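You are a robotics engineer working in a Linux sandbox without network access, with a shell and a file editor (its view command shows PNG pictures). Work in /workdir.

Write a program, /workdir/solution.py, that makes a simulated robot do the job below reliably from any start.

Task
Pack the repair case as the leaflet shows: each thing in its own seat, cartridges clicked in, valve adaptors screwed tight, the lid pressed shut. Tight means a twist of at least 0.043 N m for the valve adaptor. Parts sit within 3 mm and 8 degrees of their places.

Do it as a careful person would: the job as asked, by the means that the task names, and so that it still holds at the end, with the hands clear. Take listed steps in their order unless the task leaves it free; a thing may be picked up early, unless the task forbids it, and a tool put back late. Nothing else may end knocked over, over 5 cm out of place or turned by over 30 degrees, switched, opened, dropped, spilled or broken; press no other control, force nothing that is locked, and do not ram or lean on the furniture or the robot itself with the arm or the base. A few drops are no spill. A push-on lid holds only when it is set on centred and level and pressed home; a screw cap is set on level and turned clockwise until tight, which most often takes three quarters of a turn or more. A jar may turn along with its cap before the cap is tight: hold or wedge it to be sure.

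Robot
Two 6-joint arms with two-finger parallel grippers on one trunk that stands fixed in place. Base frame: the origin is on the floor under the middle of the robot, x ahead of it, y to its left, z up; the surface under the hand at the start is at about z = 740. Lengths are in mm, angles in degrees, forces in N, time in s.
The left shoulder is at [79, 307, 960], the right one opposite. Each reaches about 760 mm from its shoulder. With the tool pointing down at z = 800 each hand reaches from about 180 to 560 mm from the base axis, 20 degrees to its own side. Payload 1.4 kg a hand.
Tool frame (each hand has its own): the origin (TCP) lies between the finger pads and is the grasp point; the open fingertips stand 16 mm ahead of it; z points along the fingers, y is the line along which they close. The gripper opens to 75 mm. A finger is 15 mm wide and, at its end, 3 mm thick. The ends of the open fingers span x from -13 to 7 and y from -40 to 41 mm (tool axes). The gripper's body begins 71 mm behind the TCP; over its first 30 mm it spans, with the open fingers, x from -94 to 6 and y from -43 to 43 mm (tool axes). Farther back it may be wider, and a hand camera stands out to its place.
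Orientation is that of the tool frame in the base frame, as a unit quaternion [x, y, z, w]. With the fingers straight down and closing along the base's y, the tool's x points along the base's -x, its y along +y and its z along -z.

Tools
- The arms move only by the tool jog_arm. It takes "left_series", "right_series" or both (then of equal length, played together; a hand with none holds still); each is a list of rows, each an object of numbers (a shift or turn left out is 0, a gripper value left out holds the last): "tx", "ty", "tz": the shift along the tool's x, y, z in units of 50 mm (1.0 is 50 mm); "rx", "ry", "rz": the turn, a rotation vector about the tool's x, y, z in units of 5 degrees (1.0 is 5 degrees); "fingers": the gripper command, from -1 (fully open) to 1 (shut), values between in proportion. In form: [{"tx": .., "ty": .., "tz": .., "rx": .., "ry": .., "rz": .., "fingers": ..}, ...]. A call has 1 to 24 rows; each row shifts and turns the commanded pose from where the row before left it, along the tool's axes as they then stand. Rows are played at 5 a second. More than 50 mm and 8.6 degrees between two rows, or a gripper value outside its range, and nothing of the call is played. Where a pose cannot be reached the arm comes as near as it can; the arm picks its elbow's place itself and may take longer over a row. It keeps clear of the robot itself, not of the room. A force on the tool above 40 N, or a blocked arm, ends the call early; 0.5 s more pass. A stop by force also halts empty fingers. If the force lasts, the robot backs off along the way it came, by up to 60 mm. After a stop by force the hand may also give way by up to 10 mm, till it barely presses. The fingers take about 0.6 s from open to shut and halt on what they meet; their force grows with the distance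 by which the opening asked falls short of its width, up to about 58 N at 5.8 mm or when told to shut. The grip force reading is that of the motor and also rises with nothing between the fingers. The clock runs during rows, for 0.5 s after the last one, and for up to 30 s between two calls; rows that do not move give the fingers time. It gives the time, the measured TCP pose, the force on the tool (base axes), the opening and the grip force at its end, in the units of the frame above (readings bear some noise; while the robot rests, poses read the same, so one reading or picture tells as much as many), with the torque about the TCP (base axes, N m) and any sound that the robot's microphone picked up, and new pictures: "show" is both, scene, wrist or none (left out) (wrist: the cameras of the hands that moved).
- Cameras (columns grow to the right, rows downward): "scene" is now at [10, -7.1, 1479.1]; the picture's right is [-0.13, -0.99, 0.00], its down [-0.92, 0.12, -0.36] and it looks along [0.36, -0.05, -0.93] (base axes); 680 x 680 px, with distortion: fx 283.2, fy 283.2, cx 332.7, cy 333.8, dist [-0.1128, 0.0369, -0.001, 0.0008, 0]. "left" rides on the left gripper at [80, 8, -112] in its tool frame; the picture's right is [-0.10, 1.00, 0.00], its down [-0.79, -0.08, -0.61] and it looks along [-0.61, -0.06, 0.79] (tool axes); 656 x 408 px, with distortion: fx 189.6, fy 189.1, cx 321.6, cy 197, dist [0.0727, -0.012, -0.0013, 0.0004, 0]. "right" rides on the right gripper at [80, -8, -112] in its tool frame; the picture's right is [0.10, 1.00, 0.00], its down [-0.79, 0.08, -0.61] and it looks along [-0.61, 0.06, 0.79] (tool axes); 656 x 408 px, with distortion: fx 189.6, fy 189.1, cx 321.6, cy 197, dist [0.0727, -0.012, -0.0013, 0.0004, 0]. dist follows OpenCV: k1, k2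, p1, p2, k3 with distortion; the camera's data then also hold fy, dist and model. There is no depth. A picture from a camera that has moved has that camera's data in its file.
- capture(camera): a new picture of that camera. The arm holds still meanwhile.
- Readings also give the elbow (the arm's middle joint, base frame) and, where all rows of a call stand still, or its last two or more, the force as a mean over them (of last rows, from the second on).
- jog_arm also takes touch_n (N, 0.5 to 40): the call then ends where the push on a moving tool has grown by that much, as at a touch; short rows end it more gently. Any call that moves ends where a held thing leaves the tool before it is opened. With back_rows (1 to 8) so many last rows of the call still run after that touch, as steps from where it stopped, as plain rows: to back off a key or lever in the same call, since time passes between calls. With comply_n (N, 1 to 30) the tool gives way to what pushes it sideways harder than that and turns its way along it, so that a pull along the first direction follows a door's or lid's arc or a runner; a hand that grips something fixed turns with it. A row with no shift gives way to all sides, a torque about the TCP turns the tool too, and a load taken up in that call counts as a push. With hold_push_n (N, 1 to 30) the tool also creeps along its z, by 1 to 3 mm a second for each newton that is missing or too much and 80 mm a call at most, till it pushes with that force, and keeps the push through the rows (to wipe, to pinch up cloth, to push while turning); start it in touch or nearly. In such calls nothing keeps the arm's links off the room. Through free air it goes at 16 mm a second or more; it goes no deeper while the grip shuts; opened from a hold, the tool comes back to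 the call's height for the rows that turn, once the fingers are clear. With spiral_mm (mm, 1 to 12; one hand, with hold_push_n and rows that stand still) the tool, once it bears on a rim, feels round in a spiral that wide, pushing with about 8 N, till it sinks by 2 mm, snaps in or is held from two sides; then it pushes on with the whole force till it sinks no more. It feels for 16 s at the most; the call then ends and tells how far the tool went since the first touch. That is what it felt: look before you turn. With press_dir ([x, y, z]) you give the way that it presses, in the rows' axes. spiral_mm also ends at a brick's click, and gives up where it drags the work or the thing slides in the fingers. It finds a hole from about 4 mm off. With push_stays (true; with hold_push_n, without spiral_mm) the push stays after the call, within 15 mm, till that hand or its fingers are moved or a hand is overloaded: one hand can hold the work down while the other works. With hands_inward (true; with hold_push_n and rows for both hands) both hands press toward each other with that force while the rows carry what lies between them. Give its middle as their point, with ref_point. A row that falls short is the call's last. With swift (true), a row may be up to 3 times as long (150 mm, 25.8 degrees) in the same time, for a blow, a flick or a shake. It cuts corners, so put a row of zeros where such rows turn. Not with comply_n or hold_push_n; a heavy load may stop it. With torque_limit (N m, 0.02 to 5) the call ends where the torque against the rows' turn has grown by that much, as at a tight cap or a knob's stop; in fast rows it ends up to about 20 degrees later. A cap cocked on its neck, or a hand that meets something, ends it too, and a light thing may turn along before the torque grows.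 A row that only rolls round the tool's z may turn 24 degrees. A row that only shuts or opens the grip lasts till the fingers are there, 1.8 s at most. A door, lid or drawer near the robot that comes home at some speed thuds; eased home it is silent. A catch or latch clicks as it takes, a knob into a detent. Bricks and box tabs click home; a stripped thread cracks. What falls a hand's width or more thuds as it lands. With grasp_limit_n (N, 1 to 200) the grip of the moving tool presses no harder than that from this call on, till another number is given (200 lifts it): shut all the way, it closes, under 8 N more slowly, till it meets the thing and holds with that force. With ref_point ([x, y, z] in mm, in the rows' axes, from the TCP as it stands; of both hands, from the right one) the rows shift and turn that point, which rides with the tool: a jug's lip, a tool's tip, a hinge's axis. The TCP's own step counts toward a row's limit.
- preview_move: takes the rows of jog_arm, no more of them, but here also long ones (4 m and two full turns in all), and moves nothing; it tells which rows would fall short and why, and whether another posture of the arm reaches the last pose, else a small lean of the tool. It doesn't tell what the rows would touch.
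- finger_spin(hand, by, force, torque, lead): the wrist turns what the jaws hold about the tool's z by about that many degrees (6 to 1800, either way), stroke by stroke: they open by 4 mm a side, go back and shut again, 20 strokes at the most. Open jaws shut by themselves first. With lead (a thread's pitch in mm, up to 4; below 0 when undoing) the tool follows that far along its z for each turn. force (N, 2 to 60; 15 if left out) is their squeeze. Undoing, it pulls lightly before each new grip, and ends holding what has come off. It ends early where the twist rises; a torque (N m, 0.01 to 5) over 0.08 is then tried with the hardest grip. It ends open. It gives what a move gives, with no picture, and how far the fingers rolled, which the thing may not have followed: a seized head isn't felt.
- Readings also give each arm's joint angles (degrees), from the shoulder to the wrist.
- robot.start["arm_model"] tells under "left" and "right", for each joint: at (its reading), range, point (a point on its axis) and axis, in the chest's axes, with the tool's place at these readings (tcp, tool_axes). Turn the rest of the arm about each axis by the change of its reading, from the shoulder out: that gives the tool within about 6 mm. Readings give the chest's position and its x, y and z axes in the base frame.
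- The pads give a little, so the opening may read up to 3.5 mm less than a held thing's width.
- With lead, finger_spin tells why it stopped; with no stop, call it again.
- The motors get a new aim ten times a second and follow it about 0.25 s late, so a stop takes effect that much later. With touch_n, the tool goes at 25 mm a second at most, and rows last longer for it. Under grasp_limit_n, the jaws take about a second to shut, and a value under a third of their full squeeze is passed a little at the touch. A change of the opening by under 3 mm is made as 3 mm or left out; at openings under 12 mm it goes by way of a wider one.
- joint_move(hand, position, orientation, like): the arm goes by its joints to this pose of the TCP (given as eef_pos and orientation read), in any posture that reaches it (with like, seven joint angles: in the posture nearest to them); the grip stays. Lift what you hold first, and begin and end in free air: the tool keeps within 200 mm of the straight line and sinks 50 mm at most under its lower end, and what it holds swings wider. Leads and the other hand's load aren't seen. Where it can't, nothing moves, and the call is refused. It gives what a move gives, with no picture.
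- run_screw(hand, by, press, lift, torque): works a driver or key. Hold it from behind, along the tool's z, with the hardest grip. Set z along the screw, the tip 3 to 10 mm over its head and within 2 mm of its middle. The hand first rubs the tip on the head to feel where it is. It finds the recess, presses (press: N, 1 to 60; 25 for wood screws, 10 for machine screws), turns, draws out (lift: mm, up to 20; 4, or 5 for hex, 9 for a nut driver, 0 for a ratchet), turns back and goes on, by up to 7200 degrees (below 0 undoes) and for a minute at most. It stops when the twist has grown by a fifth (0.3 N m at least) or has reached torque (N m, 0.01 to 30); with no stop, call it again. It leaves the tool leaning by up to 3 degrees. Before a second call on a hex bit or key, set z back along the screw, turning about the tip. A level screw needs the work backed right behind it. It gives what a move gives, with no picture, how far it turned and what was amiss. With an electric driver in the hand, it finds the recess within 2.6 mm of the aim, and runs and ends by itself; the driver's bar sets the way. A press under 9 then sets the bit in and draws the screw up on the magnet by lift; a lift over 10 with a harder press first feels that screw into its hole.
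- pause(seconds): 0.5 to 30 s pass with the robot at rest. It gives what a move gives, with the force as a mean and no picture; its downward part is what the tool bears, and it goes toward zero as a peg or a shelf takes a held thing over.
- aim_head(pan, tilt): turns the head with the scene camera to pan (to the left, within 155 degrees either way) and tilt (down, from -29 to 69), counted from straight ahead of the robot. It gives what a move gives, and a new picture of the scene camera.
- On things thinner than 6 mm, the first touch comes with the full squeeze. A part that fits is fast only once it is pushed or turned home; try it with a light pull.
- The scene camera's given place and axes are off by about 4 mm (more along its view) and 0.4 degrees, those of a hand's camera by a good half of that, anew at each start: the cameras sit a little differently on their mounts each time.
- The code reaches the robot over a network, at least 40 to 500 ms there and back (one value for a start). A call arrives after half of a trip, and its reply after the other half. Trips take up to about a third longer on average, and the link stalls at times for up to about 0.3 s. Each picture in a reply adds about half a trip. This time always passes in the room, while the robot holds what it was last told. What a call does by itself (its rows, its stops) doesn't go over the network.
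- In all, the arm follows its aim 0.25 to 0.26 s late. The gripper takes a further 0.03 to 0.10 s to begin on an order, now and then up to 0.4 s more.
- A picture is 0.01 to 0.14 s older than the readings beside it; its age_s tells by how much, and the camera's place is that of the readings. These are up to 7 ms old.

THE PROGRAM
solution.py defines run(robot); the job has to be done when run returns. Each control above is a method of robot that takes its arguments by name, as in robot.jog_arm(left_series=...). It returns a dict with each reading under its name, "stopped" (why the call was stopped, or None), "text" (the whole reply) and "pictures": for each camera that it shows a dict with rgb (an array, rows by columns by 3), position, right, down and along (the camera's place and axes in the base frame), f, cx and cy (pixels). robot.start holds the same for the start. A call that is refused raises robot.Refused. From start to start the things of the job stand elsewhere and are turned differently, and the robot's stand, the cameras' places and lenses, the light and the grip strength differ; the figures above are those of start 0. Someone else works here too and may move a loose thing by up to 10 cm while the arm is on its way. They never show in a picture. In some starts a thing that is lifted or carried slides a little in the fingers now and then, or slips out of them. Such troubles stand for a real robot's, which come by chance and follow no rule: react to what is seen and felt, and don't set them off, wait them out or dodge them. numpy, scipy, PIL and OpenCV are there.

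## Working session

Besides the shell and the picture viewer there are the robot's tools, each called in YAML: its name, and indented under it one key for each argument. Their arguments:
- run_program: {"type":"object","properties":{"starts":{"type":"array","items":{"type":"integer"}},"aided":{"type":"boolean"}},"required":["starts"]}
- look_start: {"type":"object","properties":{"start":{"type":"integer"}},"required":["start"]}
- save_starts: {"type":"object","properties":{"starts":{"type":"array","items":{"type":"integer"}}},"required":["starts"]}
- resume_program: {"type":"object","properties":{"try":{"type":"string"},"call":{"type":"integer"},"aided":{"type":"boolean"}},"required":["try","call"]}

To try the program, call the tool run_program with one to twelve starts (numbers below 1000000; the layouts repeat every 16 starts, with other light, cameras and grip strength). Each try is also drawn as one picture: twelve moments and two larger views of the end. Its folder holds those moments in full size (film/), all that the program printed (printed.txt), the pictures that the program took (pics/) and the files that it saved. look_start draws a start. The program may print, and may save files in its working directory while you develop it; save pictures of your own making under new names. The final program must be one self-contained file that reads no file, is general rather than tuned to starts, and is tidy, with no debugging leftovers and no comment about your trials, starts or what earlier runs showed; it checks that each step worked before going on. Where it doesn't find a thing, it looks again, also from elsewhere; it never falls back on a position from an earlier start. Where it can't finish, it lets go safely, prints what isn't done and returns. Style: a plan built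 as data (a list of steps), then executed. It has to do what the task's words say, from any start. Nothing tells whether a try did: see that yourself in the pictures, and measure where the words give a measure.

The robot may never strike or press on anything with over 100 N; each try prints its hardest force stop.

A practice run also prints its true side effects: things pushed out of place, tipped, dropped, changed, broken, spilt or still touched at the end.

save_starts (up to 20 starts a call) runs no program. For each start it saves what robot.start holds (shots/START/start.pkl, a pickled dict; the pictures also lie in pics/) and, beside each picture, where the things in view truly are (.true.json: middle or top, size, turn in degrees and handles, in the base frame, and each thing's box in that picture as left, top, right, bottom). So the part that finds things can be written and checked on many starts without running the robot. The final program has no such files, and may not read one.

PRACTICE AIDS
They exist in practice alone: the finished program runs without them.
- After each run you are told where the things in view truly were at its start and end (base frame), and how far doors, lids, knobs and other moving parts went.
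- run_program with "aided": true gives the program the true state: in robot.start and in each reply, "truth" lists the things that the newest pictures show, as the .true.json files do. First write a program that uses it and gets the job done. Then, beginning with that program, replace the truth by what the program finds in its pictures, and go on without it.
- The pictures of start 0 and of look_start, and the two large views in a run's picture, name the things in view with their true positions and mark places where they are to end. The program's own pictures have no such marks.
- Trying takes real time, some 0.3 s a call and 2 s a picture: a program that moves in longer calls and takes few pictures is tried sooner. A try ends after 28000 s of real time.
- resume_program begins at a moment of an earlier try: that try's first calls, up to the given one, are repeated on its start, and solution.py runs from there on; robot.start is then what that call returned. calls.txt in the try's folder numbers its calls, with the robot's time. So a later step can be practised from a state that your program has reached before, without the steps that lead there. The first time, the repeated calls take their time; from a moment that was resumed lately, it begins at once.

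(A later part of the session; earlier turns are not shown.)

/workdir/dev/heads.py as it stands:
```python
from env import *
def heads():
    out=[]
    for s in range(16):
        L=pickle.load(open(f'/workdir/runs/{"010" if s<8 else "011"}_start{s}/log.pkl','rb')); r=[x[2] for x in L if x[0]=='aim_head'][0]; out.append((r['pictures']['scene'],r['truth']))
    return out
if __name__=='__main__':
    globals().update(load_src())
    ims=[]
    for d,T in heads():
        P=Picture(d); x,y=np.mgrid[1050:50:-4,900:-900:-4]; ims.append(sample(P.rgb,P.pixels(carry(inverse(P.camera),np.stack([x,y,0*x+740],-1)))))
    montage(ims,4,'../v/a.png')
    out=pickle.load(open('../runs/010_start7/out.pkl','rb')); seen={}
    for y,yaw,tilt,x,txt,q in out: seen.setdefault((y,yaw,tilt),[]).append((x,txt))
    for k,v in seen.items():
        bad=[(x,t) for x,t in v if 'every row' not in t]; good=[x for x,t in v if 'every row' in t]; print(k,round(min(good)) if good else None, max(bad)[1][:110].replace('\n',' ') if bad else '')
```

```bash
cd /workdir; cat src/g_parts.py src/g_search.py
```

```text
# ---------------------------------------------------------------- the things to pack

ALONG_X = turn_y(90)
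ROUND = tuple(range(0, 360, 15))
LID_TOP, LID_SEAT_Z = 39.5, 1.2
LID_SHELL = box((-148, 148), (-91, 91), (0, LID_TOP), CASE_GREY, 20)


def lever_mesh(colour):
    def bar(*sections):
        return loft([(x, -7, 0, -half, half) for x, half in sections], colour).moved(ALONG_X)

    def ridge(start, end, half, top):
        return loft([(7, start, end, -half, half), (top - 1, start, end, -half, half),
                     (top, start + 0.8, end - 0.8, 0.8 - half, half - 0.8)], colour)

    hole = lathe([(4.7, 7, None), (3.3, 7, colour), (3.3, 0, np.multiply(colour, 0.45))], 12).moved(shift(-41.9))
    return joined([bar((-51.8, 5.8), (-49.2, 7.8), (-45.2, 7.8)), bar((-38.6, 7.8), (45.5, 7.8), (51.8, 4.7)), hole,
                   *(box((-45.2, -38.6), ys, (0, 7), colour) for ys in ((3.3, 7.8), (-7.8, -3.3))),
                   ridge(-29, 29.7, 4.5, 11.7), ridge(45.2, 52, 4.8, 11.7)])


def turned(*outline):
    """A turned body that starts on its axis or at its bore."""
    return lathe([(*outline[0], None), *outline[1:]], sides=max(16, int(1.4 * max(row[0] for row in outline))))


def part_meshes():
    soot, slate, steel, white = (28, 29, 29), (50, 49, 49), (140, 140, 138), (200, 195, 190)
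    brass, dull_brass, amber, rust = (190, 152, 70), (125, 100, 38), (150, 118, 32), (148, 74, 56)
    green, card = (48, 112, 58), (90, 65, 44)
    blocks = [box((x - 5.8, x + 5.8), (-4.6, 4.6), (5.5, 15), rust) for x in (-13.9, 0, 13.9)]
    return {
        "rim tape": turned((12, 0), (20.7, 0, soot), (20.7, 16, soot), (13, 16, slate), (12, 16, (165, 125, 92)), (12, 0, card)),
        "patch tin": turned((0, 0), (18.5, 0, steel), (18.5, 11, (120, 120, 120)), (19.2, 11, green), (19.2, 17, green), (0, 17, green)),
        "spoke key": turned((4.4, 0), (14.7, 0, steel), (14.7, 12, (105, 108, 106)), (4.4, 12, (150, 150, 150)), (4.4, 0, soot)),
        "brake pad": joined([box((-20.8, 20.8), (-5.3, 5.3), (0, 5.5), steel), *blocks]),
        "glue pot": turned((0, 0), (9.7, 0, amber), (9.7, 20, amber), (6.8, 21.6, amber), (6.8, 31, white), (0, 31, white)),
        "chalk": turned((0, 0), (5.7, 0, white), (5.7, 30, white), (0, 30, white)),
        "inflator head": turned((0, 0), (8.5, 0, soot), (8.5, 14, (75, 20, 16)), (10, 14, soot), (10, 21.6, soot), (5, 21.6, slate),
                                (5, 30, (95, 74, 22)), (0, 30, brass)),
        "lamp cell": turned((0, 0), (5.7, 0, soot), (5.7, 19.5, soot), (5.7, 28.5, dull_brass), (1.9, 28.5, brass), (1.9, 30, white),
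                            (0, 30, white)),
        "cartridge": turned((0, -44), (5.5, -42.5, steel), (9.3, -38.5, steel), (10.7, -33, steel), (10.7, -23, steel),
                            (10.7, 9.7, (165, 82, 28)), (10.7, 16, steel), (9, 23, steel), (4, 30, steel), (4, 44, steel),
                            (0, 44, steel)).moved(shift(z=11) @ ALONG_X),
        "valve adaptor": turned((0, 6), (3, 6, soot), (3, 0, (60, 45, 15)), (7.1, 0, dull_brass), (7.1, 11, (160, 128, 50)),
                                (3.4, 11, (160, 128, 50)), (3.4, 20, (160, 128, 50)), (0, 20, brass)),
        "lid": joined([box((-45.4, 45.4), (-7, 7), (15.7, 22.4), BLACK),
                       *(box(xs, (-6.6, 6.6), (0, 15.7), BLACK) for xs in ((-45.4, -34.7), (34.7, 45.4)))]).moved(shift(z=LID_TOP)),
        "green lever": lever_mesh((45, 112, 62)), "yellow lever": lever_mesh((180, 140, 40)), "blue lever": lever_mesh((55, 85, 155)),
    }


@dataclass(eq=False)
class Kind:
    """A sort of thing. Its frame has the origin in the middle of its underside and x along its length.

    The fingertips end `tips` over its underside, and it sinks by `rim` into its seat. `spins` are the turns
    that leave it the same, and `holds` the places along it, each with a turn, where the fingers may take it.
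    """
    name: str
    width: float
    tips: float
    rim: float
    seats: list
    spins: tuple = ROUND
    holds: tuple = ((0, 0),)
    grip: float = 40.0
    topples: bool = False
    ribbed: bool = False
    ledge: float = 0.0
    clear: tuple = ()

    def __post_init__(self):
        self.mesh = MESHES[self.name]
        self.bulk = joined([self.mesh, *self.clear])
        self.outline = np.unique(self.bulk.corners().round(1), axis=0)
        self.centre = (self.mesh.corners().min(0) + self.mesh.corners().max(0)) / 2
        self.middle = (self.outline.min(0) + self.outline.max(0)) / 2
        self.size, self.span = np.ptp(self.outline, axis=0), np.ptp(self.mesh.corners(), axis=0).max()

    def width_for(self, grasp):
        """How wide it is between the fingers of tool poses in its own frame."""
        return np.where((np.abs(grasp[..., 0, 1]) > 0.7) & (self.spins != ROUND), self.size[0], self.width)

    def rests(self):
        """The ways it can rest on the bench."""
        return [np.eye(4)] + [shift(-self.centre[2], 0, self.size[0] / 2 + 0.2) @ ALONG_X] * self.topples


def seats_at(places, z=FLOOR, yaw=0):
    return [shift(x, y, z) @ turn_z(yaw) for x, y in places]


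def both_ways(*places):
    return tuple(itertools.product(places, (0, 180)))


MESHES = part_meshes()
KINDS = {kind.name: kind for kind in (
    *(Kind(f"{colour} lever", 16, 9.5, 4.1, seats_at([seat]), (0,), both_ways(0, -10, 10, -20, 20), ribbed=True)
      for colour, seat in zip(("green", "yellow", "blue"), LEVER_SEATS)),
    Kind("cartridge", 22, 4.5, 14, seats_at([(42.1, y) for y in CLIP_YS], 7.6), (0,), ((-2.5, 0), (2.5, 180)), 60),
    Kind("spoke key", 30, 4, 13.8, seats_at([KEY_SEAT])),
    Kind("patch tin", 39, 7, 4.5, seats_at([TIN_SEAT])),
    Kind("rim tape", 42, 5, 9.6, seats_at([TAPE_SEAT]), grip=10),
    Kind("brake pad", 11, 6.5, 4.5, seats_at(PAD_SEATS, yaw=90), (0, 180), ((0, 0), (-13, 0), (13, 0), (0, 90))),
    Kind("valve adaptor", 15, 3.5, 4.7, seats_at(STUDS, 12.8), topples=True),
    Kind("lamp cell", 12, 12, 9, seats_at(CELL_SEATS), topples=True),
    Kind("inflator head", 21, 10.5, 7.1, seats_at([HEAD_SEAT]), topples=True),
    Kind("chalk", 12, 12, 9, seats_at([CHALK_SEAT]), grip=30, topples=True),
    Kind("glue pot", 20, 10, 7, seats_at([GLUE_SEAT]), grip=30, topples=True),
    Kind("lid", 14, LID_TOP + 0.5, WALL_TOP - LID_SEAT_Z, seats_at([(0, 0)], LID_SEAT_Z), (0, 180), grip=60,
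         ledge=LID_TOP, clear=(LID_SHELL,)),
)}
ADAPTOR, LID = KINDS["valve adaptor"], KINDS["lid"]


@dataclass(eq=False)
class Thing:
    """One of the things. Once it is packed, `seat` is its pose in the case."""
    kind: Kind
    pose: np.ndarray
    seat: np.ndarray = None

    @property
    def mesh(self):
        return self.kind.mesh.moved(self.pose)

    @property
    def bulk(self):
        return self.kind.bulk.moved(self.pose)

    @property
    def centre(self):
        return carry(self.pose, self.kind.centre)

    @property
    def lying(self):
        return lean_of(self.pose) > 45

    @property
    def round(self):
        """Whether a turn on the bench leaves it the same."""
        return self.kind.spins == ROUND and not self.lying

    def headings(self, step):
        return [0] if self.round else range(0, 180 if len(self.kind.spins) == 2 else 360, step)

    def turned(self, angle):
        return Thing(self.kind, pose(self.centre) @ turn_z(angle) @ pose(-self.centre) @ self.pose)


# ---------------------------------------------------------------- finding things in a picture

STRANGE = 1.35
COARSE = 4


def contrast(rgb):
    """How colours differ from the bench's, with hue counting more than brightness."""
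    return (np.sqrt(np.maximum(rgb, 0), dtype=np.float32) - np.sqrt(BENCH_COLOUR)) @ (TONES * np.float32([[1], [2], [2]])).T


def evened(picture):
    """The contrast of a picture against the bench, with uneven light taken out."""
    rgb = cv2.GaussianBlur(picture.rgb, (0, 0), 0.5)
    hue = norm(contrast(rgb * BENCH_COLOUR.sum() / (rgb.sum(2, keepdims=True) + 1)))
    bare = (hue < 1.4) & (rgb[..., 1] > 45)
    for sigma in (40, 14, 9):
        ground = smoothed(rgb, (bare & ~picture.hidden).astype(np.float32) + 1e-4 * (hue < 1.4), sigma)
        result = contrast(rgb * BENCH_COLOUR / np.maximum(ground, 0.4 * BENCH_COLOUR))
        bare = grown((norm(result) > 1.5).astype(np.uint8), 1) == 0
    return result


def from_above(picture, image, z=BENCH_Z):
    """An image as a coarse map of the bench, and which of the map's places are within the picture."""
    rows, columns = np.mgrid[:MAP_SHAPE[0]:COARSE, :MAP_SHAPE[1]:COARSE]
    places = np.stack([columns + MAP_CORNER[0], rows + MAP_CORNER[1], np.full(rows.shape, z)], -1)
    return sample(image, picture.pixels(carry(inverse(picture.camera), places))), picture.frames(places)


def find_case(picture):
    """The pose of the case: of the grey oblongs with bench round them, the one that its drawing fits best."""
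    colours, shown = from_above(picture, picture.rgb, BENCH_Z + FLOOR)
    hue = (colours[..., 1:].mean(2) - colours[..., 0]) / (colours.mean(2) + 10)
    grey = np.where(shown, np.clip(1 - np.abs(hue) / 0.13, -1, 1) * np.clip(colours.mean(2) / 90, 0, 1), 0).astype(np.float32)
    grey[shown & (colours.min(2) > 170)] = -0.3
    around = np.mgrid[:1, -184:185:COARSE, -184:185:COARSE][::-1, 0].transpose(1, 2, 0)
    candidates = []
    for yaw in range(0, 180, 4):
        outside = (np.abs(carry(turn_z(-yaw), around)[..., :2]) - CASE_HALF).max(2)
        fit = cv2.filter2D(grey, -1, ((outside < 0) - 2.0 * (outside > 4) * (outside < 24)).astype(np.float32))
        _, best, _, place = cv2.minMaxLoc(fit)
        candidates.append((best, yaw, MAP_CORNER + np.multiply(place, COARSE)))
    _, yaw, place = max(candidates, key=lambda candidate: candidate[0])
    found = max((match(picture, paint_case, picture.view_of(shift(*place, BENCH_Z) @ turn_z(yaw + flip)),
                       [15, 15, 0.1, 0.05, 0.05, 6], (2.5, 1.6, 1.0, 0.7)) for flip in (0, 180)), key=lambda each: each.score)
    return picture.camera @ found.view if found.score > 0.5 else None


def looks_of(kind):
    """The ways a kind may look: steel shines or not, and the tin's label points anywhere."""
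    if kind.name == "patch tin":
        label = box((-17, 17), (-5, 5), (17, 19), (205, 210, 195))
        return [joined([kind.mesh, label.moved(turn_z(yaw))]) for yaw in range(0, 180, 30)]
    return [kind.mesh.polished(gain) for gain in {"spoke key": (0.7, 1, 1.45), "cartridge": (0.7, 1.2)}.get(kind.name, (1,))]


@dataclass
class Find:
    """A guess at what a patch of a picture shows: how much of its contrast that explains, and how alike the two are."""
    thing: Thing
    look: Mesh
    gain: float = 0.0
    likeness: float = 0.0


class Search:
    """Explains the patches of a picture that differ from the bench by things, the plainest first."""

    def __init__(self, picture, known, beyond=False):
        self.picture, self.contrast = picture.without(known, 1), evened(picture)
        deck = picture.without([DECK]).hidden & ~picture.hidden
        strange, shown = from_above(picture, norm(self.contrast) * ~self.picture.hidden + 9 * deck)
        strange = ((strange > STRANGE) | ~shown).astype(np.uint8)
        lumps, cores = (cv2.morphologyEx(strange, cv2.MORPH_OPEN, disc(radius)) for radius in (3, 10))
        labels = cv2.connectedComponents(lumps)[1]
        self.bulky = grown((np.isin(labels, labels[cores > 0]) * lumps), 1) > 0
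        labels = cv2.connectedComponents(np.uint8(~self.bulky), connectivity=4)[1]
        self.top = (labels == np.bincount(labels[~self.bulky], minlength=1).argmax()) & ~(self.bulky | beyond)
        places = picture.at_height(picture.grid(), BENCH_Z)[:, :2].reshape(picture.height, picture.width, 2)
        whole_top = cv2.morphologyEx(np.uint8(self.top), cv2.MORPH_CLOSE, disc(8)) & ~(beyond | (cores > 0))
        self.on_top = sample(np.pad(whole_top, 1).astype(np.float32), (places - MAP_CORNER) / COARSE + 1) > 0.5

    def patches(self):
        """The pixels of each patch that is not explained yet."""
        strong = (norm(self.contrast) > STRANGE) & self.on_top & ~self.picture.hidden
        count, labels, boxes, _ = cv2.connectedComponentsWithStats(grown(strong.astype(np.uint8), 1))
        for label in range(1, count):
            left, top, width, height = boxes[label, :4]
            window = np.s_[top:top + height, left:left + width]
            pixels = np.argwhere((labels[window] == label) & strong[window])[:, ::-1] + [left, top]
            if len(pixels) > 7:
                yield pixels

    def fit(self, thing, look, reach):
        """Draw a thing, and slide the drawing by up to `reach` pixels to where it explains most."""
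        picture = self.picture
        drawing = draw(picture, look.moved(picture.view_of(thing.pose)), 3, 2)
        if drawing is None or drawing.cover.sum() < 4:
            return Find(thing, look)
        want = contrast(cv2.GaussianBlur(drawing.colour + (1 - drawing.cover[..., None]) * BENCH_COLOUR, (0, 0), 0.9))
        rows, columns = (np.arange(span.start - reach, span.stop + reach) for span in drawing.window)
        inside = ((rows >= 0) & (rows < picture.height))[:, None] & (columns >= 0) & (columns < picture.width)
        area = np.ix_(np.clip(rows, 0, picture.height - 1), np.clip(columns, 0, picture.width - 1))
        visible = ~picture.hidden[area] & inside
        real, weight = self.contrast[area] * visible[..., None], (visible & self.on_top[area]).astype(np.float32)
        overlap = cv2.matchTemplate(real * weight[..., None], want, cv2.TM_CCORR)
        energy = cv2.matchTemplate(weight, (want ** 2).sum(2), cv2.TM_CCORR)
        energy = np.maximum(energy, 0.6 * (want ** 2).sum())
        scale = np.clip(overlap / energy, 0.7, 1.2)
        _, gain, _, (column, row) = cv2.minMaxLoc(scale * (2 * overlap - scale * energy))
        near = real[row:row + want.shape[0], column:column + want.shape[1]][grown(drawing.cover, 2) > 0]
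        pixel = picture.pixels(carry(inverse(picture.camera), thing.centre)) + [column - reach, row - reach]
        moved = pose(picture.at_height(pixel, thing.centre[2])[0] - thing.centre) @ thing.pose
        return Find(Thing(thing.kind, moved), look, gain, overlap[row, column] / math.sqrt(energy[row, column] * (near ** 2).sum() + 1e-6))

    def best_fit(self, kind, pixels):
        """The way a kind has to lie to explain a patch best."""
        def best(thing, turns, looks, reach):
            return max((self.fit(thing.turned(turn), look, reach) for turn in turns for look in looks), key=lambda find: find.gain)

        finds = []
        for rest in kind.rests():
            centre = carry(rest, kind.centre)
            thing = Thing(kind, pose(self.picture.at_height(np.median(pixels, 0), BENCH_Z + centre[2])[0] - centre) @ rest)
            find = best(thing, thing.headings(15 if kind.size[0] > 60 else 30), looks_of(kind), 2 + int(np.ptp(pixels, axis=0).max() / 2))
            for turns in [(0,)] if thing.round else [(0, -7, 7, 180), (0, -3, 3)]:
                find = best(find.thing, turns, [find.look], 3)
            finds.append(find)
        return max(finds, key=lambda find: find.gain)

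    def pass_over(self, things):
        """Blank out known things where they show, which may be a little off where they are thought."""
        shown = [self.fit(thing, thing.kind.mesh, 10).thing for thing in things if self.picture.frames(thing.centre, -20)]
        self.picture = self.picture.without([thing.mesh for thing in shown], 4)
        return self

    def right_way_round(self, thing):
        """A long thing as it is or end for end, whichever fits the picture better."""
        return max(thing, thing.turned(180), key=lambda way: measured(
            self.picture, way.kind.mesh, way.pose, [4, 4, 0.1, 0.05, 0.05, 4], (1.6, 1.0, 0.7))[1])

    def things(self, wanted, middle=(0, 0), radius=np.inf):
        """Find as many as show of a list of kinds, at the patches that come within a radius of a place."""
        wanted, fits, found = list(wanted), {}, []
        while True:
            choices = []
            for pixels, kind in itertools.product(self.patches(), dict.fromkeys(wanted)):
                key, places = (pixels.tobytes(), kind), self.picture.at_height(pixels[::1 + len(pixels) // 100], BENCH_Z + 8)[:, :2]
                if key not in fits and norm(places - middle[:2]).min() < radius:
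                    if 0.3 * kind.span < np.ptp(places, axis=0).max() < 300:
                        fits[key] = self.best_fit(kind, pixels)
                if key in fits and fits[key].likeness > 0.76:
                    choices.append((fits[key].gain * fits[key].likeness ** 2, key))
            if not choices:
                return found
            find = fits.pop(max(choices, key=lambda choice: choice[0])[1])
            mark("find", kind=find.thing.kind.name, likeness=find.likeness, place=find.thing.centre)
            find.thing = self.right_way_round(find.thing) if len(find.thing.kind.spins) == 1 else find.thing
            found.append(find)
            wanted.remove(find.thing.kind)
            self.picture = self.picture.without([find.thing.mesh])
            fits = {key: other for key, other in fits.items() if norm(other.thing.centre - find.thing.centre) > 70}
```

```bash
cd /workdir; cat dev/dry.py dev/wrap.py dev/show.py dev/ov.py dev/ed.py
```

```text
from heads import *
import numpy as np,time,copy
G=load_src(); globals().update(G); np.set_printoptions(precision=0,suppress=True)
from lay import layouts
LAY=layouts()
NM={'rim tape':'rim tape','patch tin':'patch tin','brake pad':'brake pad','marking chalk':'chalk','glue pot':'glue pot','lamp cell':'lamp cell','gas cartridge':'cartridge','tyre lever':None}
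if not os.path.exists('dry.pkl'):
    out={}
    for s,(d,T) in enumerate(heads()):
        P=Picture(d).without([m.moved(parking(a)) for a in SIGNS for m in (PALM,fingers_mesh(75))],7); B=Bench(); B.survey(P); B.update(P)
        for n,p,sz,yaw,tilt in LAY[s]:
            if n in NM and all(norm(t.centre[:2]-p[:2])>20 for t in B.things):
                k=KINDS[NM[n]] if NM[n] else [k for k in B.missing() if 'lever' in k.name][0]; B.things.append(Thing(k,shift(p[0],p[1],740)@turn_z(yaw+90*('pad' in n))))
        for k in B.missing(): print(s,'missing',k.name)
        out[s]=(B.case,cv2.imencode('.png',B.fixtures)[1],cv2.imencode('.png',B.firm.astype('u1'))[1],[(t.kind.name,t.pose) for t in B.things])
    pickle.dump(out,open('dry.pkl','wb'))
D=pickle.load(open('dry.pkl','rb'))
class R: start=pickle.load(open('../shots/0/start.pkl','rb'))
def short(k): return k.name.split()[0 if 'lever' in k.name else -1][:3]
class Mock(Hands):
    def head_picture(s): pass
    def seek(s,k): pass
    def take(s,arm,t,tool,finely):
        arm.load=Load(t,inverse(t.pose)@tool,10,t.pose); s.o.append(f"{short(t.kind)}:{arm.side[0]}{lean_of(tool@DOWN):.0f}"); s.n+=1; return True
    def set_down(s,arm,tool,rest): arm.load.thing.pose=rest; arm.load=None; s.o[-1]+='>'
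    def insert(s,arm,seat,presses=()):
        m=s.mouth_for(arm,seat); t=arm.load.thing; t.seat=m@shift(z=-t.kind.rim); t.pose=s.bench.case@t.seat; e=arm.solve(t.pose@arm.load.grasp)[2]; s.o[-1]+=f'/{e:.0f}'*int(e<62)
    def let_go(s,arm): t=arm.load.thing; arm.load=None; return t
    def sight_packed(s,a,t): pass
    def draw_back(s,a): pass
    def drag_case(s,arm,grasp,goal): s.o.append(f"DRAG{arm.side[0]}{lean_of(grasp@DOWN):.0f}{np.r_[(goal-s.bench.case)[:2,3],wrapped(yaw_of(goal)-yaw_of(s.bench.case))]}"); s.bench.move_case(goal)
    def draw_in(s,p,t): s.o.append(f"PULL{short(t.kind)}{t.centre[:2]}{p.arm.side[0]}{lean_of(p.tool@DOWN):.0f}/{p.arm.solve(p.tool)[2]:.0f}{p.way[:2]}"); t.pose=pose(p.way)@t.pose; return True
    def screw_tight(s,t):
        g=shift(*t.seat[:2,3],SCREW_TIPS+15)@turn_z(np.array(ROUND))@DOWN@shift(1); s.o[-1]+='~%d'%max(stroke_steps(a,s.bench.case@g,s.bench.terrain(t)).max() for a in s.arms)
        for a in s.arms: a.load=None
def setup(s):
    P=Packer(R); H=P.hands=Mock(R); H.o=[]; H.n=0; B=P.bench=H.bench; P.arms=H.arms
    B.case,f,m,th=D[s]; B.fixtures=cv2.imdecode(f,0); B.firm=cv2.imdecode(m,0)>0; B.things=[Thing(KINDS[n],p) for n,p in th]; B.update=lambda p:None
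    return P,H,B
if __name__=='__main__':
  for s in map(int,sys.argv[1:]) if sys.argv[1:] else range(16):
    P,H,B=setup(s); t0=time.time()
    for st in PLAN[1:]:
        try: st.action(P,*st.arguments)
        except Trouble as e: H.o.append(f'!!{st.text}: {e}!!'); [setattr(a,'load',None) for a in H.arms]
    print(s,f'{time.time()-t0:.0f}s n={H.n}',' '.join(H.o),flush=True)


# ================= dev wrapper
import pickle as _pk, time as _tm, traceback as _tb
def _small(r):
    if not r.get('pictures'): return r
    return {**r,'pictures':{n:{**d,'rgb':cv2.imencode('.jpg',np.ascontiguousarray(np.asarray(d['rgb'])[...,2::-1]),[cv2.IMWRITE_JPEG_QUALITY,90,cv2.IMWRITE_JPEG_SAMPLING_FACTOR,cv2.IMWRITE_JPEG_SAMPLING_FACTOR_444])[1].tobytes()} for n,d in r['pictures'].items()}}
class _Log:
    def __init__(s,r): s._r=r; s.start=r.start; s.Refused=r.Refused; s.log=[('start',{},r.start)]; s.tag=''
    def __getattr__(s,name):
        def f(**k):
            try: out=getattr(s._r,name)(**k)
            except s.Refused as e: s.log.append((name,k,str(e))); raise
            s.log.append((name,k,_small(out))); return out
        return f
NOTES=[]
def mark(tag,**k): NOTES.append((tag,len(_ROBOT.log)-1,k))
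_run=run
def run(robot):
    global _ROBOT
    _ROBOT=_Log(robot); t=_tm.time()
    try: _run(_ROBOT)
    except Exception: print(_tb.format_exc()[-1500:])
    finally:
        _pk.dump(_ROBOT.log,open('log.pkl','wb')); _pk.dump(NOTES,open('notes.pkl','wb')); print('real',round(_tm.time()-t),'cpu',round(_tm.process_time()))
from env import *
import numpy as np
np.set_printoptions(linewidth=220,suppress=True,precision=1)
globals().update(load_src('a'))
def f(b): return ' '.join(f'{x:.1f}'.replace('0.','.') if abs(x)<1 else f'{x:.1f}' if abs(x)<20 else f'{x:.0f}' for x in np.ravel(b))
def lines(d):
    for t,i,k in pickle.load(open(d+'/notes.pkl','rb')):
        if t in('find','lidview','seek','play') and '-f' not in sys.argv: continue
        if t in('load','thing'): e=k['found']@inverse(k['guess']); c=k['guess'][:3,3]; s=f"{t}{i} {k['score']:.2f} [{f(np.r_[carry(e,c)-c,to_six(e)[3:]])}]"
        elif t=='done': s=f'done{i}'
        elif t=='held': L=k['likeness']; s=f"held{i} {L[7]:.2f}"+(f"/{L.max():.2f}@{L.argmax()-7}" if L.argmax()!=7 else '')
        elif t=='case':
            if k['score']>.7 and '-v' not in sys.argv: continue
            s=f"case{i} {k['score']:.2f} [{f(k['change'])}]"
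        else: s=f"{t}{i} "+' '.join((f'{a}={b}' if isinstance(b,(str,list)) else a*bool(b) if isinstance(b,(bool,np.bool_)) else f'{a}={f(b)}') for a,b in k.items() if not(isinstance(b,np.ndarray) and b.ndim>1) and a!='sways')
        yield t,' '.join(s.split())
if __name__=='__main__':
    W=[w for w in sys.argv[2:] if w[0]!='-']; on=not W
    for t,s in lines(sys.argv[1]):
        if t=='begin': on=not W or any(w in s for w in W)
        if on: print(('\n' if t=='begin' else '')+s,end=' | ')
    print()
from env import *
import numpy as np, cv2
np.set_printoptions(linewidth=220,suppress=True,precision=1)
globals().update(load_src())
_C={}
def load_run(d):
    if d not in _C: _C.clear(); _C[d]=(pickle.load(open(d+'/log.pkl','rb')),pickle.load(open(d+'/notes.pkl','rb')))
    return _C[d]
def unpack(d): return {**d,'rgb':cv2.imdecode(np.frombuffer(d['rgb'],np.uint8),1)[...,::-1]} if isinstance(d['rgb'],bytes) else d
def pic_at(log,i,side):
    for j in range(i,-1,-1):
        r=log[j][2]
        if isinstance(r,dict) and side in r.get('pictures',{}): return Picture(unpack(r['pictures'][side])),r
def outline(img,P,mesh,col,Z,lo):
    Q=object.__new__(Picture); vars(Q).update(vars(P)); Q.matrix=P.matrix.copy(); Q.matrix[:2]*=Z; Q.matrix[:2,2]+=(Z-1)/2-np.array(lo)*Z; Q.height,Q.width=img.shape[:2]
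    d=draw(Q,mesh.moved(inverse(P.camera)),2,1)
    if d is None: return
    g=(d.colour.sum(2)/3+200*d.cover).astype(np.float32); e=(np.abs(cv2.Sobel(g,-1,1,0,ksize=1))+np.abs(cv2.Sobel(g,-1,0,1,ksize=1)))>22
    e=e&(d.cover>0.5)
    img[d.window][e]=0.4*img[d.window][e]+0.6*np.array(col)
def tile(P,centre,meshes,half=55,Z=3,text='',gamma=0.75):
    c=P.pixels(carry(inverse(P.camera),centre)); lo=np.clip(np.rint(c-half).astype(int),0,[P.width-2*half,P.height-2*half])
    img=cv2.resize(P.rgb[lo[1]:lo[1]+2*half,lo[0]:lo[0]+2*half],None,fx=Z,fy=Z,interpolation=cv2.INTER_CUBIC); img=255*(np.clip(img,0,255)/255)**gamma
    for m,col in meshes: outline(img,P,m,col,Z,lo)
    img=np.clip(img,0,255).astype(np.uint8); cv2.putText(img,text,(3,13),0,0.45,(255,255,0),1); return img
def tiles(d,ids,case=False,half=55,Z=3,raw=False):
    log,notes=load_run(d); out=[]
    for t,i,k in notes:
        if i in ids and 'camera' in k:
            P,r=pic_at(log,i,k['side']); P.camera=k['camera']; K=KINDS[k['kind']]
            ms=[(K.mesh.moved(k['found']),(255,0,255))]+([(CASE_MESH.moved(k['case']),(0,255,255))] if case and 'case' in k else [])
            c=carry(k['found'],K.centre)
            if raw: out.append(tile(P,c,[],half,Z,f"{t}{i}"))
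            out.append(tile(P,c,ms,half,Z,f"{t}{i} {k['score']:.2f}"))
    return out
if __name__=='__main__':
    a=sys.argv; ids=[int(x) for x in a[2:] if x.isdigit()]
    montage(tiles(a[1],ids,'case' in a,raw='raw' in a),4,'/workdir/v/ov.png')
def edit(f,*pairs):
    f=f if f[0]=='/' else '/workdir/src/'+f
    s=open(f).read()
    for a,b in pairs:
        if isinstance(a,tuple):
            i=s.index(a[0]); j=s.index(a[1],i) if a[1] else len(s); s=s[:i]+b+s[j:]
        else:
            assert s.count(a)==1,(f,a,s.count(a)); s=s.replace(a,b)
    open(f,'w').write(s)
```

```bash
cd /workdir; cat src/d_cam.py src/e_match.py src/f_case.py
```

```text
# ---------------------------------------------------------------- pictures

BENCH_COLOUR = np.float32([76, 102, 101])


class Picture:
    """A picture with its lens and its camera's pose, with the colour cast taken out by the bench's colour."""

    def __init__(self, data):
        rgb = np.asarray(data["rgb"])[..., :3].astype(np.float32)
        red, green, blue = np.moveaxis(rgb, -1, 0)
        teal = (green > 1.2 * red) & (blue > 1.1 * red) & (blue < 1.25 * green) & (green > 45)
        self.rgb = rgb * (BENCH_COLOUR / np.median(rgb[teal], 0)) if teal.sum() > 500 else rgb
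        self.height, self.width = rgb.shape[:2]
        self.matrix = np.array([[data["f"], 0, data["cx"]], [0, data.get("fy", data["f"]), data["cy"]], [0, 0, 1]], float)
        self.dist = np.array(data.get("dist", np.zeros(5)), float)
        left, _, right = np.linalg.svd(np.array([data["right"], data["down"], data["along"]], float).T)
        self.camera = pose(data["position"], left @ right)
        self.hidden = np.zeros((self.height, self.width), bool)

    def pixels(self, points):
        """Where points in the camera's frame show."""
        depth = np.maximum(points[..., 2], 1e-3)
        x, y = points[..., 0] / depth, points[..., 1] / depth
        r2 = np.minimum(x * x + y * y, 4.5)
        k1, k2, p1, p2, k3 = self.dist
        gain = 1 + r2 * (k1 + r2 * (k2 + r2 * k3))
        cross = np.clip(x * y, -2.25, 2.25)
        u = x * gain + 2 * p1 * cross + p2 * (r2 + 2 * np.minimum(x * x, r2))
        v = y * gain + 2 * p2 * cross + p1 * (r2 + 2 * np.minimum(y * y, r2))
        return np.stack([u, v], -1) * np.diag(self.matrix)[:2] + self.matrix[:2, 2]

    def rays(self, pixels):
        """The lines of sight of pixels, in the camera's frame, at depth one."""
        flat = np.asarray(pixels, np.float64).reshape(-1, 1, 2)
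        plane = cv2.undistortPointsIter(flat, self.matrix, self.dist, None, None, (1, 12, 0)).reshape(-1, 2)
        return np.column_stack([plane, np.ones(len(plane))])

    def grid(self):
        return np.mgrid[:self.height, :self.width][::-1].transpose(1, 2, 0)

    def view_of(self, frame):
        return inverse(self.camera) @ frame

    def at_height(self, pixels, z):
        """The points of the base frame at height z that show at pixels."""
        rays = self.rays(pixels) @ self.camera[:3, :3].T
        return self.camera[:3, 3] + rays * ((z - self.camera[2, 3]) / np.minimum(rays[:, 2:], -1e-3))

    def frames(self, points, margin=0):
        """Which points of the base frame lie within the picture."""
        seen = carry(inverse(self.camera), points)
        u, v = np.moveaxis(self.pixels(seen), -1, 0)
        return (np.minimum(u, self.width - 1 - u) > margin) & (np.minimum(v, self.height - 1 - v) > margin) & (seen[..., 2] > 20)

    def shows(self, points, margin=0):
        """Which points of the base frame are in plain view."""
        covered = sample(self.hidden.astype(np.float32), self.pixels(carry(inverse(self.camera), points)))
        return self.frames(points, margin) & (covered < 0.5)

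    def without(self, meshes, border=2):
        """The same picture with meshes of the base frame blanked out."""
        other = object.__new__(Picture)
        vars(other).update(vars(self), hidden=self.hidden.copy())
        for mesh in meshes:
            drawing = draw(self, mesh.moved(inverse(self.camera)), fine=1)
            if drawing is not None:
                other.hidden[drawing.window] |= grown(drawing.cover, border) > 0
        return other


def disc(radius):
    return cv2.getStructuringElement(cv2.MORPH_ELLIPSE, (2 * radius + 1,) * 2)


def grown(image, radius):
    return cv2.dilate(image, disc(radius))


def sample(image, pixels):
    """The image's values at a list or a grid of pixels."""
    grid = np.asarray(pixels, np.float32)
    values = cv2.remap(image, grid if grid.ndim == 3 else grid[None], None, cv2.INTER_LINEAR, borderMode=cv2.BORDER_REPLICATE)
    return values if grid.ndim == 3 else values[0]


def smoothed(image, weight, sigma):
    """The image blurred, with the pixels of zero weight left out."""
    total = cv2.GaussianBlur(weight, (0, 0), sigma)[..., None]
    return cv2.GaussianBlur(image * weight[..., None], (0, 0), sigma) / (total + 1e-6)


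@dataclass
class Drawing:
    window: tuple
    colour: np.ndarray
    cover: np.ndarray
    depth: np.ndarray
    glare: np.ndarray = False


def draw(picture, mesh, margin=12, fine=3):
    """Paint a mesh that is given in the camera's frame, far faces first."""
    centres = mesh.quads.mean(1)
    corners = picture.pixels(mesh.quads)
    size = np.array([picture.width, picture.height])
    seen = ((centres * mesh.normals).sum(1) < 0) & (mesh.quads[..., 2].min(1) > 10)
    seen &= (corners.max(1) > 0).all(1) & (corners.min(1) < size).all(1) & (np.abs(corners).max((1, 2)) < 3000)
    faces = np.flatnonzero(seen)
    if len(faces) == 0:
        return None
    faces = faces[np.argsort(-norm(centres[faces]))]
    low = np.clip(corners[faces].min((0, 1)) - margin, 0, size).astype(int)
    high = np.clip(corners[faces].max((0, 1)) + margin, 0, size).astype(int)
    width, height = high - low
    order = np.zeros((height * fine, width * fine), np.uint16)
    for rank, quad in enumerate(np.rint(((corners[faces] - low + 0.5) * fine - 0.5) * 16).astype(np.int32), 1):
        cv2.fillConvexPoly(order, quad, rank, cv2.LINE_8, 4)
    light = 0.62 + 0.38 * np.clip(mesh.normals[faces] @ picture.camera[2, :3], -0.5, 1)
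    palette = np.zeros((len(faces) + 1, 4), np.float32)
    palette[1:, :3], palette[1:, 3] = mesh.colours[faces] * light[:, None], 1
    painted = cv2.resize(palette[order], (width, height), interpolation=cv2.INTER_AREA)
    nearest = cv2.dilate(order, np.ones((3 * fine, 3 * fine), np.uint8))[fine // 2::fine, fine // 2::fine]
    depth = np.concatenate([[0], centres[faces, 2]]).astype(np.float32)[nearest]
    return Drawing((slice(low[1], high[1]), slice(low[0], high[0])), painted[..., :3], painted[..., 3], depth)


def painter(mesh, backdrop=None, flat=False):
    """A function that paints the mesh, as bright as the real thing, on a backdrop or on the blurred ground round it."""
    def paint(picture, view, margin):
        drawing = draw(picture, mesh.moved(view), margin)
        if drawing is None:
            return None
        real, visible = picture.rgb[drawing.window], ~picture.hidden[drawing.window]
        around = ((grown(drawing.cover, 2) == 0) & visible).astype(np.float32)
        ground = smoothed(real, around + 1e-3, 4)
        if backdrop is not None:
            ground *= backdrop[drawing.window] / (smoothed(backdrop[drawing.window], around + 1e-3, 4) + 1)
        solid = (drawing.cover > 0.9) & visible
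        if solid.any() and flat:
            drawing.colour = drawing.cover[..., None] * np.median(real[solid], 0)
        elif solid.any():
            drawing.colour *= np.clip(np.median(real[solid].sum(1) / drawing.colour[solid].sum(1)), 0.45, 1.5)
        drawing.colour = drawing.colour + (1 - drawing.cover[..., None]) * ground
        drawing.glare = solid & (real.min(2) > np.maximum(1.5 * drawing.colour.min(2) + 25, 1.15 * ground.min(2)))
        return drawing
    return paint


# ---------------------------------------------------------------- matching drawings to pictures

TONES = np.array([[0.33, 0.34, 0.33], [0.6, -0.6, 0], [0.3, 0.3, -0.6]], np.float32)


def band(rgb, weight, blur):
    """The detail of an image at one scale, as brightness and two colour differences, with shade taken out."""
    fine, wide = (smoothed(rgb, weight, sigma) @ TONES.T for sigma in (blur, 2.5 * blur + 2))
    return (fine - wide) / (np.maximum(wide[..., :1], 0) + 14)


@dataclass
class Match:
    view: np.ndarray
    score: float = 0.0
    count: int = 0
    information: np.ndarray = field(default_factory=lambda: np.zeros((6, 6)))


def compare(picture, paint, view, blur):
    """The drawn and the real detail round a thing, or None where too little of it shows."""
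    drawing = paint(picture, view, int(8 + 4 * blur))
    if drawing is None or min(drawing.cover.shape) < 8:
        return None
    weight = (~picture.hidden[drawing.window]).astype(np.float32)
    want = band(cv2.GaussianBlur(drawing.colour, (0, 0), 0.8), weight, blur)
    glare = np.asarray(drawing.glare)[..., None]
    real = band(np.where(glare, drawing.colour, picture.rgb[drawing.window]), weight, blur)
    usable = (grown(1 - weight, 1 + int(blur)) == 0) & (grown(drawing.cover, 1 + int(blur)) > 0)
    return (drawing, want, real, usable) if usable.sum() > 25 else None


def slide(picture, paint, view, blur, reach):
    """Turn the line of sight by up to `reach` pixels, to where the drawing fits the picture best."""
    found = compare(picture, paint, view, blur)
    if found is None:
        return view
    drawing, want, _, usable = found
    visible = (~picture.hidden).astype(np.float32)
    whole = band(picture.rgb, visible, blur) * visible[..., None]
    rows, columns = drawing.window
    area = cv2.copyMakeBorder(whole, *[reach] * 4, cv2.BORDER_CONSTANT)
    area = area[rows.start:rows.stop + 2 * reach, columns.start:columns.stop + 2 * reach]
    overlap = cv2.matchTemplate(area, want * usable[..., None], cv2.TM_CCORR)
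    energy = cv2.matchTemplate((area ** 2).sum(2), usable.astype(np.float32), cv2.TM_CCORR)
    best = np.array(cv2.minMaxLoc(overlap / np.sqrt(energy + 0.3 * (want[usable] ** 2).sum()))[3]) - reach
    middle = np.argwhere(usable).mean(0)[::-1] + [columns.start, rows.start]
    before, after = (ray / norm(ray) for ray in picture.rays([middle, middle + best]))
    return pose(turn=cv2.Rodrigues(np.cross(before, after))[0]) @ view


def match(picture, paint, view, spread, blurs, anchor=None):
    """Move a thing's pose in the camera's frame till its drawing lies on the picture.

    `spread` holds how far it may stray from `anchor` in each of its own six freedoms.
    """
    anchor = view if anchor is None else anchor
    prior = np.diag(1 / np.asarray(spread, float) ** 2)
    nudges = [from_six(0.01 * unit) for unit in np.eye(6)]
    result = Match(view)
    for blur in blurs:
        found = compare(picture, paint, view, blur)
        if found is None:
            return Match(view)
        drawing, want, real, usable = found
        slope = np.stack(np.gradient(want, axis=(1, 0)), -1)
        strength = np.sqrt((slope ** 2).sum((2, 3)))
        depth = np.where(drawing.depth > 0, drawing.depth, grown(drawing.depth, 4))
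        chosen = np.argwhere(usable & (depth > 0) & (strength > 0.12 * np.percentile(strength[usable], 95)))
        if len(chosen) < 20:
            return Match(view)
        stride = 1 + len(chosen) // 9000
        rows, columns = chosen[::stride].T
        corner = np.array([drawing.window[1].start, drawing.window[0].start])
        points = carry(inverse(view), picture.rays(np.stack([columns, rows], 1) + corner) * depth[rows, columns, None])
        here = picture.pixels(carry(view, points))
        motion = np.stack([picture.pixels(carry(view @ nudge, points)) - here for nudge in nudges], -1) / 0.01
        jacobian = slope[rows, columns] @ motion
        wanted = want[rows, columns]
        weight = np.ones((len(rows), 1))
        for _ in range(8):
            got = sample(real, picture.pixels(carry(view, points)) - corner)
            gain = math.sqrt((weight * got ** 2).sum() / (weight * wanted ** 2).sum() + 1e-9)
            error = got / gain - wanted
            size = (error ** 2).sum(1, keepdims=True)
            noise = np.median(size) + 1e-5
            weight = 1 / (1 + size / (4 * noise))
            weighted = (jacobian * weight[..., None]).reshape(-1, 6) * stride / (noise * (6 + 8 * blur ** 2))
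            information = weighted.T @ jacobian.reshape(-1, 6)
            pull = weighted.T @ error.ravel() + prior @ to_six(inverse(anchor) @ view)
            view = view @ from_six(-np.linalg.solve(information + prior, pull))
        score = (got * wanted).sum() / math.sqrt((got ** 2).sum() * (wanted ** 2).sum() + 1e-9)
        result = Match(view, float(score), len(chosen), information)
    return result


def measured(picture, mesh, guess, spread, blurs, axes=None, reach=0, backdrop=None):
    """The pose of a mesh that is near a guess, and how well it fits. `spread` counts along `axes`, from its middle."""
    corners = mesh.corners()
    middle = pose(carry(guess, (corners.min(0) + corners.max(0)) / 2), axes)
    paint = painter(mesh.moved(inverse(middle) @ guess), backdrop)
    anchor = picture.view_of(middle)
    found = match(picture, paint, slide(picture, paint, anchor, blurs[0], reach) if reach else anchor, spread, blurs, anchor)
    return picture.camera @ found.view @ inverse(middle) @ guess, found.score


def creases(picture):
    """Where the picture changes from row to row, whatever the colours on either side."""
    detail = band(picture.rgb, np.ones(picture.hidden.shape, np.float32), 0.7)
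    strength = cv2.GaussianBlur(norm(np.gradient(detail, axis=0)), (5, 1), 1.2)
    strength = strength / (strength + 0.03)
    return strength - cv2.GaussianBlur(strength, (1, 11), 0, sigmaY=2)


class Imprint:
    """How a held thing looked to the hand's camera, to tell later whether it has shifted in the fingers."""

    def __init__(self, picture, mesh):
        drawing = draw(picture, mesh.moved(inverse(picture.camera)), fine=1)
        area = np.zeros_like(picture.hidden)
        area[drawing.window] = grown(drawing.cover, 2) > 0
        area[:8], area[-8:] = False, False
        self.rows, self.columns = np.nonzero(area & ~picture.hidden)
        self.values = creases(picture)[self.rows, self.columns]

    def likeness(self, picture):
        """How well it fits a picture when it is shifted by -7 to 7 rows."""
        values = creases(picture)[self.rows + np.arange(-7, 8)[:, None], self.columns]
        return values @ self.values / (norm(values) * norm(self.values) + 1e-9)

    def fits(self, picture):
        likeness = self.likeness(picture)
        return likeness[7] > max(0.1, likeness.max() - 0.12)


# ---------------------------------------------------------------- the case

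CASE_HALF = (144.0, 87.0)
FLOOR, WALL_TOP, WALL_THICK = 6.0, 14.4, 2.8
CASE_GREY, BLACK = (130, 130, 130), (42, 42, 42)
LEVER_SEATS = [(-75.9, -1.9), (-75.9, 29.1), (-75.9, 60.0)]
CLIP_XS, CLIP_YS = (24.1, 60.1), (57.3, 19.2)
PAD_SEATS = [(36.1, -49.9), (62.0, -49.9)]
CELL_SEATS = [(117.8, 63.9), (117.8, 37.0)]
STUDS = [(120.6, 7.7), (120.6, -22.9)]
TAPE_SEAT, TIN_SEAT, KEY_SEAT = (-107.8, -50.8), (-51.9, -50.9), (-1.85, -53.8)
HEAD_SEAT, GLUE_SEAT, CHALK_SEAT = (91.9, -20.9), (93.0, -59.9), (123.9, -61.9)


def case_mesh():
    def ring(place, inner, top, thick=2.6):
        return tube(inner, inner + thick, (FLOOR, top), CASE_GREY).moved(shift(*place))

    half_x, half_y = (half - WALL_THICK for half in CASE_HALF)
    wall = fence(half_x, half_y, WALL_THICK, (1.5, WALL_TOP), CASE_GREY)
    inner = (np.abs(wall.quads[..., :2]).max(1) < [half_x + 0.1, half_y + 0.1]).all(1)
    wall.quads[inner, :, 2] = np.maximum(wall.quads[inner, :, 2], FLOOR)
    clip = joined([box((-3.6, 3.6), ys, (FLOOR, top), BLACK)
                   for ys, top in (((-12.15, 12.15), 7.6), ((12.15, 14.05), 21.6), ((-14.05, -12.15), 21.6))])
    parts = [wall, ring(TAPE_SEAT, 0, 15.6, 10.9), ring(TIN_SEAT, 19.6, 10.5), ring(KEY_SEAT, 0, 19.8, 3.7),
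             ring(HEAD_SEAT, 9.7, 13.1), ring(GLUE_SEAT, 10.6, 13.0)]
    parts += [fence(52.7, 8.7, 2.55, (FLOOR, 10.1), CASE_GREY).moved(shift(*seat)) for seat in LEVER_SEATS]
    parts += [fence(6.25, 21.85, 2.55, (FLOOR, 10.5), CASE_GREY).moved(shift(*seat)) for seat in PAD_SEATS]
    parts += [clip.moved(shift(x, y)) for x in CLIP_XS for y in CLIP_YS]
    parts += [ring(seat, 6.75, 15.0) for seat in (*CELL_SEATS, CHALK_SEAT)]
    parts += [ring(seat, 0, 8.5, 5.5) for seat in STUDS]
    parts += [tube(0, 2.35, (8.5, 17.5), (165, 165, 165)).moved(shift(*seat)) for seat in STUDS]
    mesh = joined(parts)
    return mesh.only(mesh.normals[:, 2] > -0.5)


def stamp(heights, mesh, corner, scale=1, base=0.0):
    """Raise a map of heights to the top of a mesh. Rows run along y and columns along x."""
    tops = mesh.quads[..., 2].max(1) - base
    faces = np.flatnonzero(mesh.normals[:, 2] > 0.05)
    layer = np.zeros_like(heights)
    for face in faces[np.argsort(tops[faces])]:
        outline = np.rint((mesh.quads[face, :, :2] - corner) * scale * 16).astype(np.int32)
        cv2.fillConvexPoly(layer, outline, float(tops[face]), cv2.LINE_8, 4)
    np.maximum(heights, layer, out=heights)


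def case_painter(mesh):
    """A function that paints the case on the bench, with its floor darker near the ribs."""
    corner, heights = np.array([-160, -100]), np.zeros((800, 1280), np.float32)
    stamp(heights, mesh, corner, 4, FLOOR)
    shade = np.exp(-0.35 * cv2.GaussianBlur(np.minimum(heights / 4, 1), (0, 0), 12)
                   - 0.55 * cv2.GaussianBlur(np.minimum(heights / 12, 1), (0, 0), 17))
    sight_lines = {}

    def paint(picture, view, margin):
        drawing = draw(picture, mesh.moved(view), margin)
        if drawing is None:
            return None
        lens = picture.matrix.tobytes()
        if lens not in sight_lines:
            sight_lines[lens] = picture.rays(picture.grid()).reshape(picture.rgb.shape).astype(np.float32)
        eye = inverse(view).astype(np.float32)
        rays = sight_lines[lens][drawing.window] @ eye[:3, :3].T
        depth = (FLOOR - eye[2, 3]) / np.minimum(rays[..., 2], -1e-3)
        spots = eye[:2, 3] + rays[..., :2] * depth[..., None]
        inside = (np.abs(spots) < np.subtract(CASE_HALF, 0.5)).all(2)
        floor = sample(shade, (spots - corner) * 4)[..., None] * np.float32(CASE_GREY)
        ground = np.where(inside[..., None], floor, 0.8 * BENCH_COLOUR)
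        drawing.colour = (drawing.colour + (1 - drawing.cover[..., None]) * ground).astype(np.float32)
        visible = inside & ~picture.hidden[drawing.window]
        if visible.any():
            drawing.colour *= np.median(picture.rgb[drawing.window][visible] / drawing.colour[visible], 0)
        drawing.depth = np.where((drawing.depth == 0) & inside, depth, drawing.depth).astype(np.float32)
        drawing.cover = np.maximum(drawing.cover, inside).astype(np.float32)
        return drawing
    return paint


CASE_MESH = case_mesh()
CASE_SHELL = box(*((-half - 2, half + 2) for half in CASE_HALF), (0, WALL_TOP), CASE_GREY, 20)
paint_case = case_painter(CASE_MESH)
```

```bash
cd /workdir/dev; time python3 dry.py 0 2 4 5 7 9 15 2>&1 | cut -c1-900; ls ../runs | tail -20; df -h /workdir | tail -1
```

```text
0 22s n=28 gre:l30> gre:l38/57 yel:l0> yel:r15 blu:l0> blu:r15 car:r0 car:r8 key:l23> key:r0 tin:r0 tap:l38 pad:r0 pad:l0> pad:r0 ada:r0> ada:r45> ada:r0~15 ada:r15> ada:r30> ada:r0~15 cel:r0 cel:r30 hea:r0 cha:l0> cha:r0 pot:r0 PULLlid[ 622. -620.]r0/40[-100.   84.] lid:r23
2 24s n=27 tap:l0> hea:l0> DRAGl0[-16.  97. -12.] gre:l30 PULLyel[792. 212.]l60/41[-122.  -44.] PULLyel[670. 167.]l32/35[-85.  31.] yel:l8 blu:l0/59 car:r0> car:r15 car:r38> car:r8 key:l23 tin:l0 tap:l0 pad:l0 pad:l0 ada:r45> ada:r0~15 ada:r0> ada:r30> ada:r0~15 cel:l30 PULLcel[819. 334.]l76/34[-130.    0.] cel:l38> cel:r0 hea:l0 cha:l0 pot:l45> pot:r0 lid:r15
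4 34s n=33 cel:l0> cha:l0> hea:l0> tin:l0> key:l0> pad:l15> pad:l30> blu:r53> PULLyel[590. 301.]l0/61[-100.  -84.] PULLyel[490. 218.]r44/42[-100.  -84.] yel:r23> DRAGr0[-149.  195.    0.] gre:l15 yel:r23/56 blu:r15/59 car:r0> car:r38/49 car:r8> car:l45 key:l0 tin:l0/58 tap:l38 pad:l15 pad:l30 ada:r0> ada:l45> ada:l0~15 ada:r38> ada:r30> ada:l0~15 cel:l0 cel:l0 hea:l0 cha:l0 PULLpot[794. 317.]l64/41[-130.    0.] pot:l38 PULLlid[ 647. -410.]r0/44[-130.    0.] lid:r53/58
5 28s n=27 pot:r0> cha:l0> hea:l0> blu:l0> key:l23> ada:r45> DRAGr0[-65. 122. -12.] gre:l30 yel:l8> yel:l0 blu:l0 car:r8/59 car:r0/60 key:l0 tin:l0 tap:l0 pad:l0 pad:l53> pad:r0 ada:r0~15 ada:r30> ada:r0~14 cel:l30/61 cel:l23/55 hea:l0/62 cha:l0 pot:r0 lid:r30
7 17s n=17 gre:l0 yel:l0 blu:l0 lid:r0> PULLcar[ 209. -265.]r0/148[122. -44.] car:r0/54 !!click in cartridge 2: the cartridge is out of reach!! key:l0 tin:l0 tap:l0 pad:l0 pad:l30 ada:r45> ada:r0~15 !!screw on valve adaptor 2: the valve adaptor does not show!! cel:r0 cel:l0 hea:l0 PULLcha[175.   9.]r40/104[100. -84.] !!stand in chalk: the chalk is out of reach!! PULLpot[177. 391.]l40/133[ 85. -31.] pot:l0 lid:r8
9 23s n=23 PULLgre[697. 140.]l40/43[-65. 113.] gre:l23> gre:r23 yel:l0> yel:r23 blu:l0> blu:r30 car:r0 PULLlid[ 507. -601.]r0/73[16. 89.] PULLlid[ 523. -512.]r0/67[-47. -17.] PULLlid[ 476. -530.]r0/93[-50.   0.] !!click in cartridge 2: the lid is out of reach!! key:r0 tin:r0 tap:l23 pad:r8 pad:l38> pad:r0 ada:r0> ada:r45> ada:r0~15 !!screw on valve adaptor 2: the cartridge is out of reach!! cel:r0 cel:l0> cel:r0 hea:r23 cha:r23 pot:r0 lid:r0
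15 19s n=27 cha:l0> hea:r0> ada:r30> DRAGr0[-79. -27.  24.] gre:l38> gre:r23 yel:l38/61 blu:l15> blu:r23 car:r0 !!click in cartridge 2: the cartridge is out of reach!! key:r0 tin:l0> tin:r0 tap:r30 pad:l23 pad:r38> pad:r0 ada:l0~15 ada:r38> ada:r0~15 cel:l0 cel:l38> cel:l0 hea:r0 cha:l0 pot:l0 lid:r45> lid:r0
011_start14
011_start15
011_start8
011_start9
012_start0
013_start0
014_start0
015_start0
016_start0
016_start10
016_start12
016_start3
017_start0
017_start10
017_start12
017_start3
018_start10
018_start13
018_start3
018_start7
/dev/vda        252G  1.8G   80G   3% /
real	2m47.795s
user	2m46.936s
sys	0m0.716s
```

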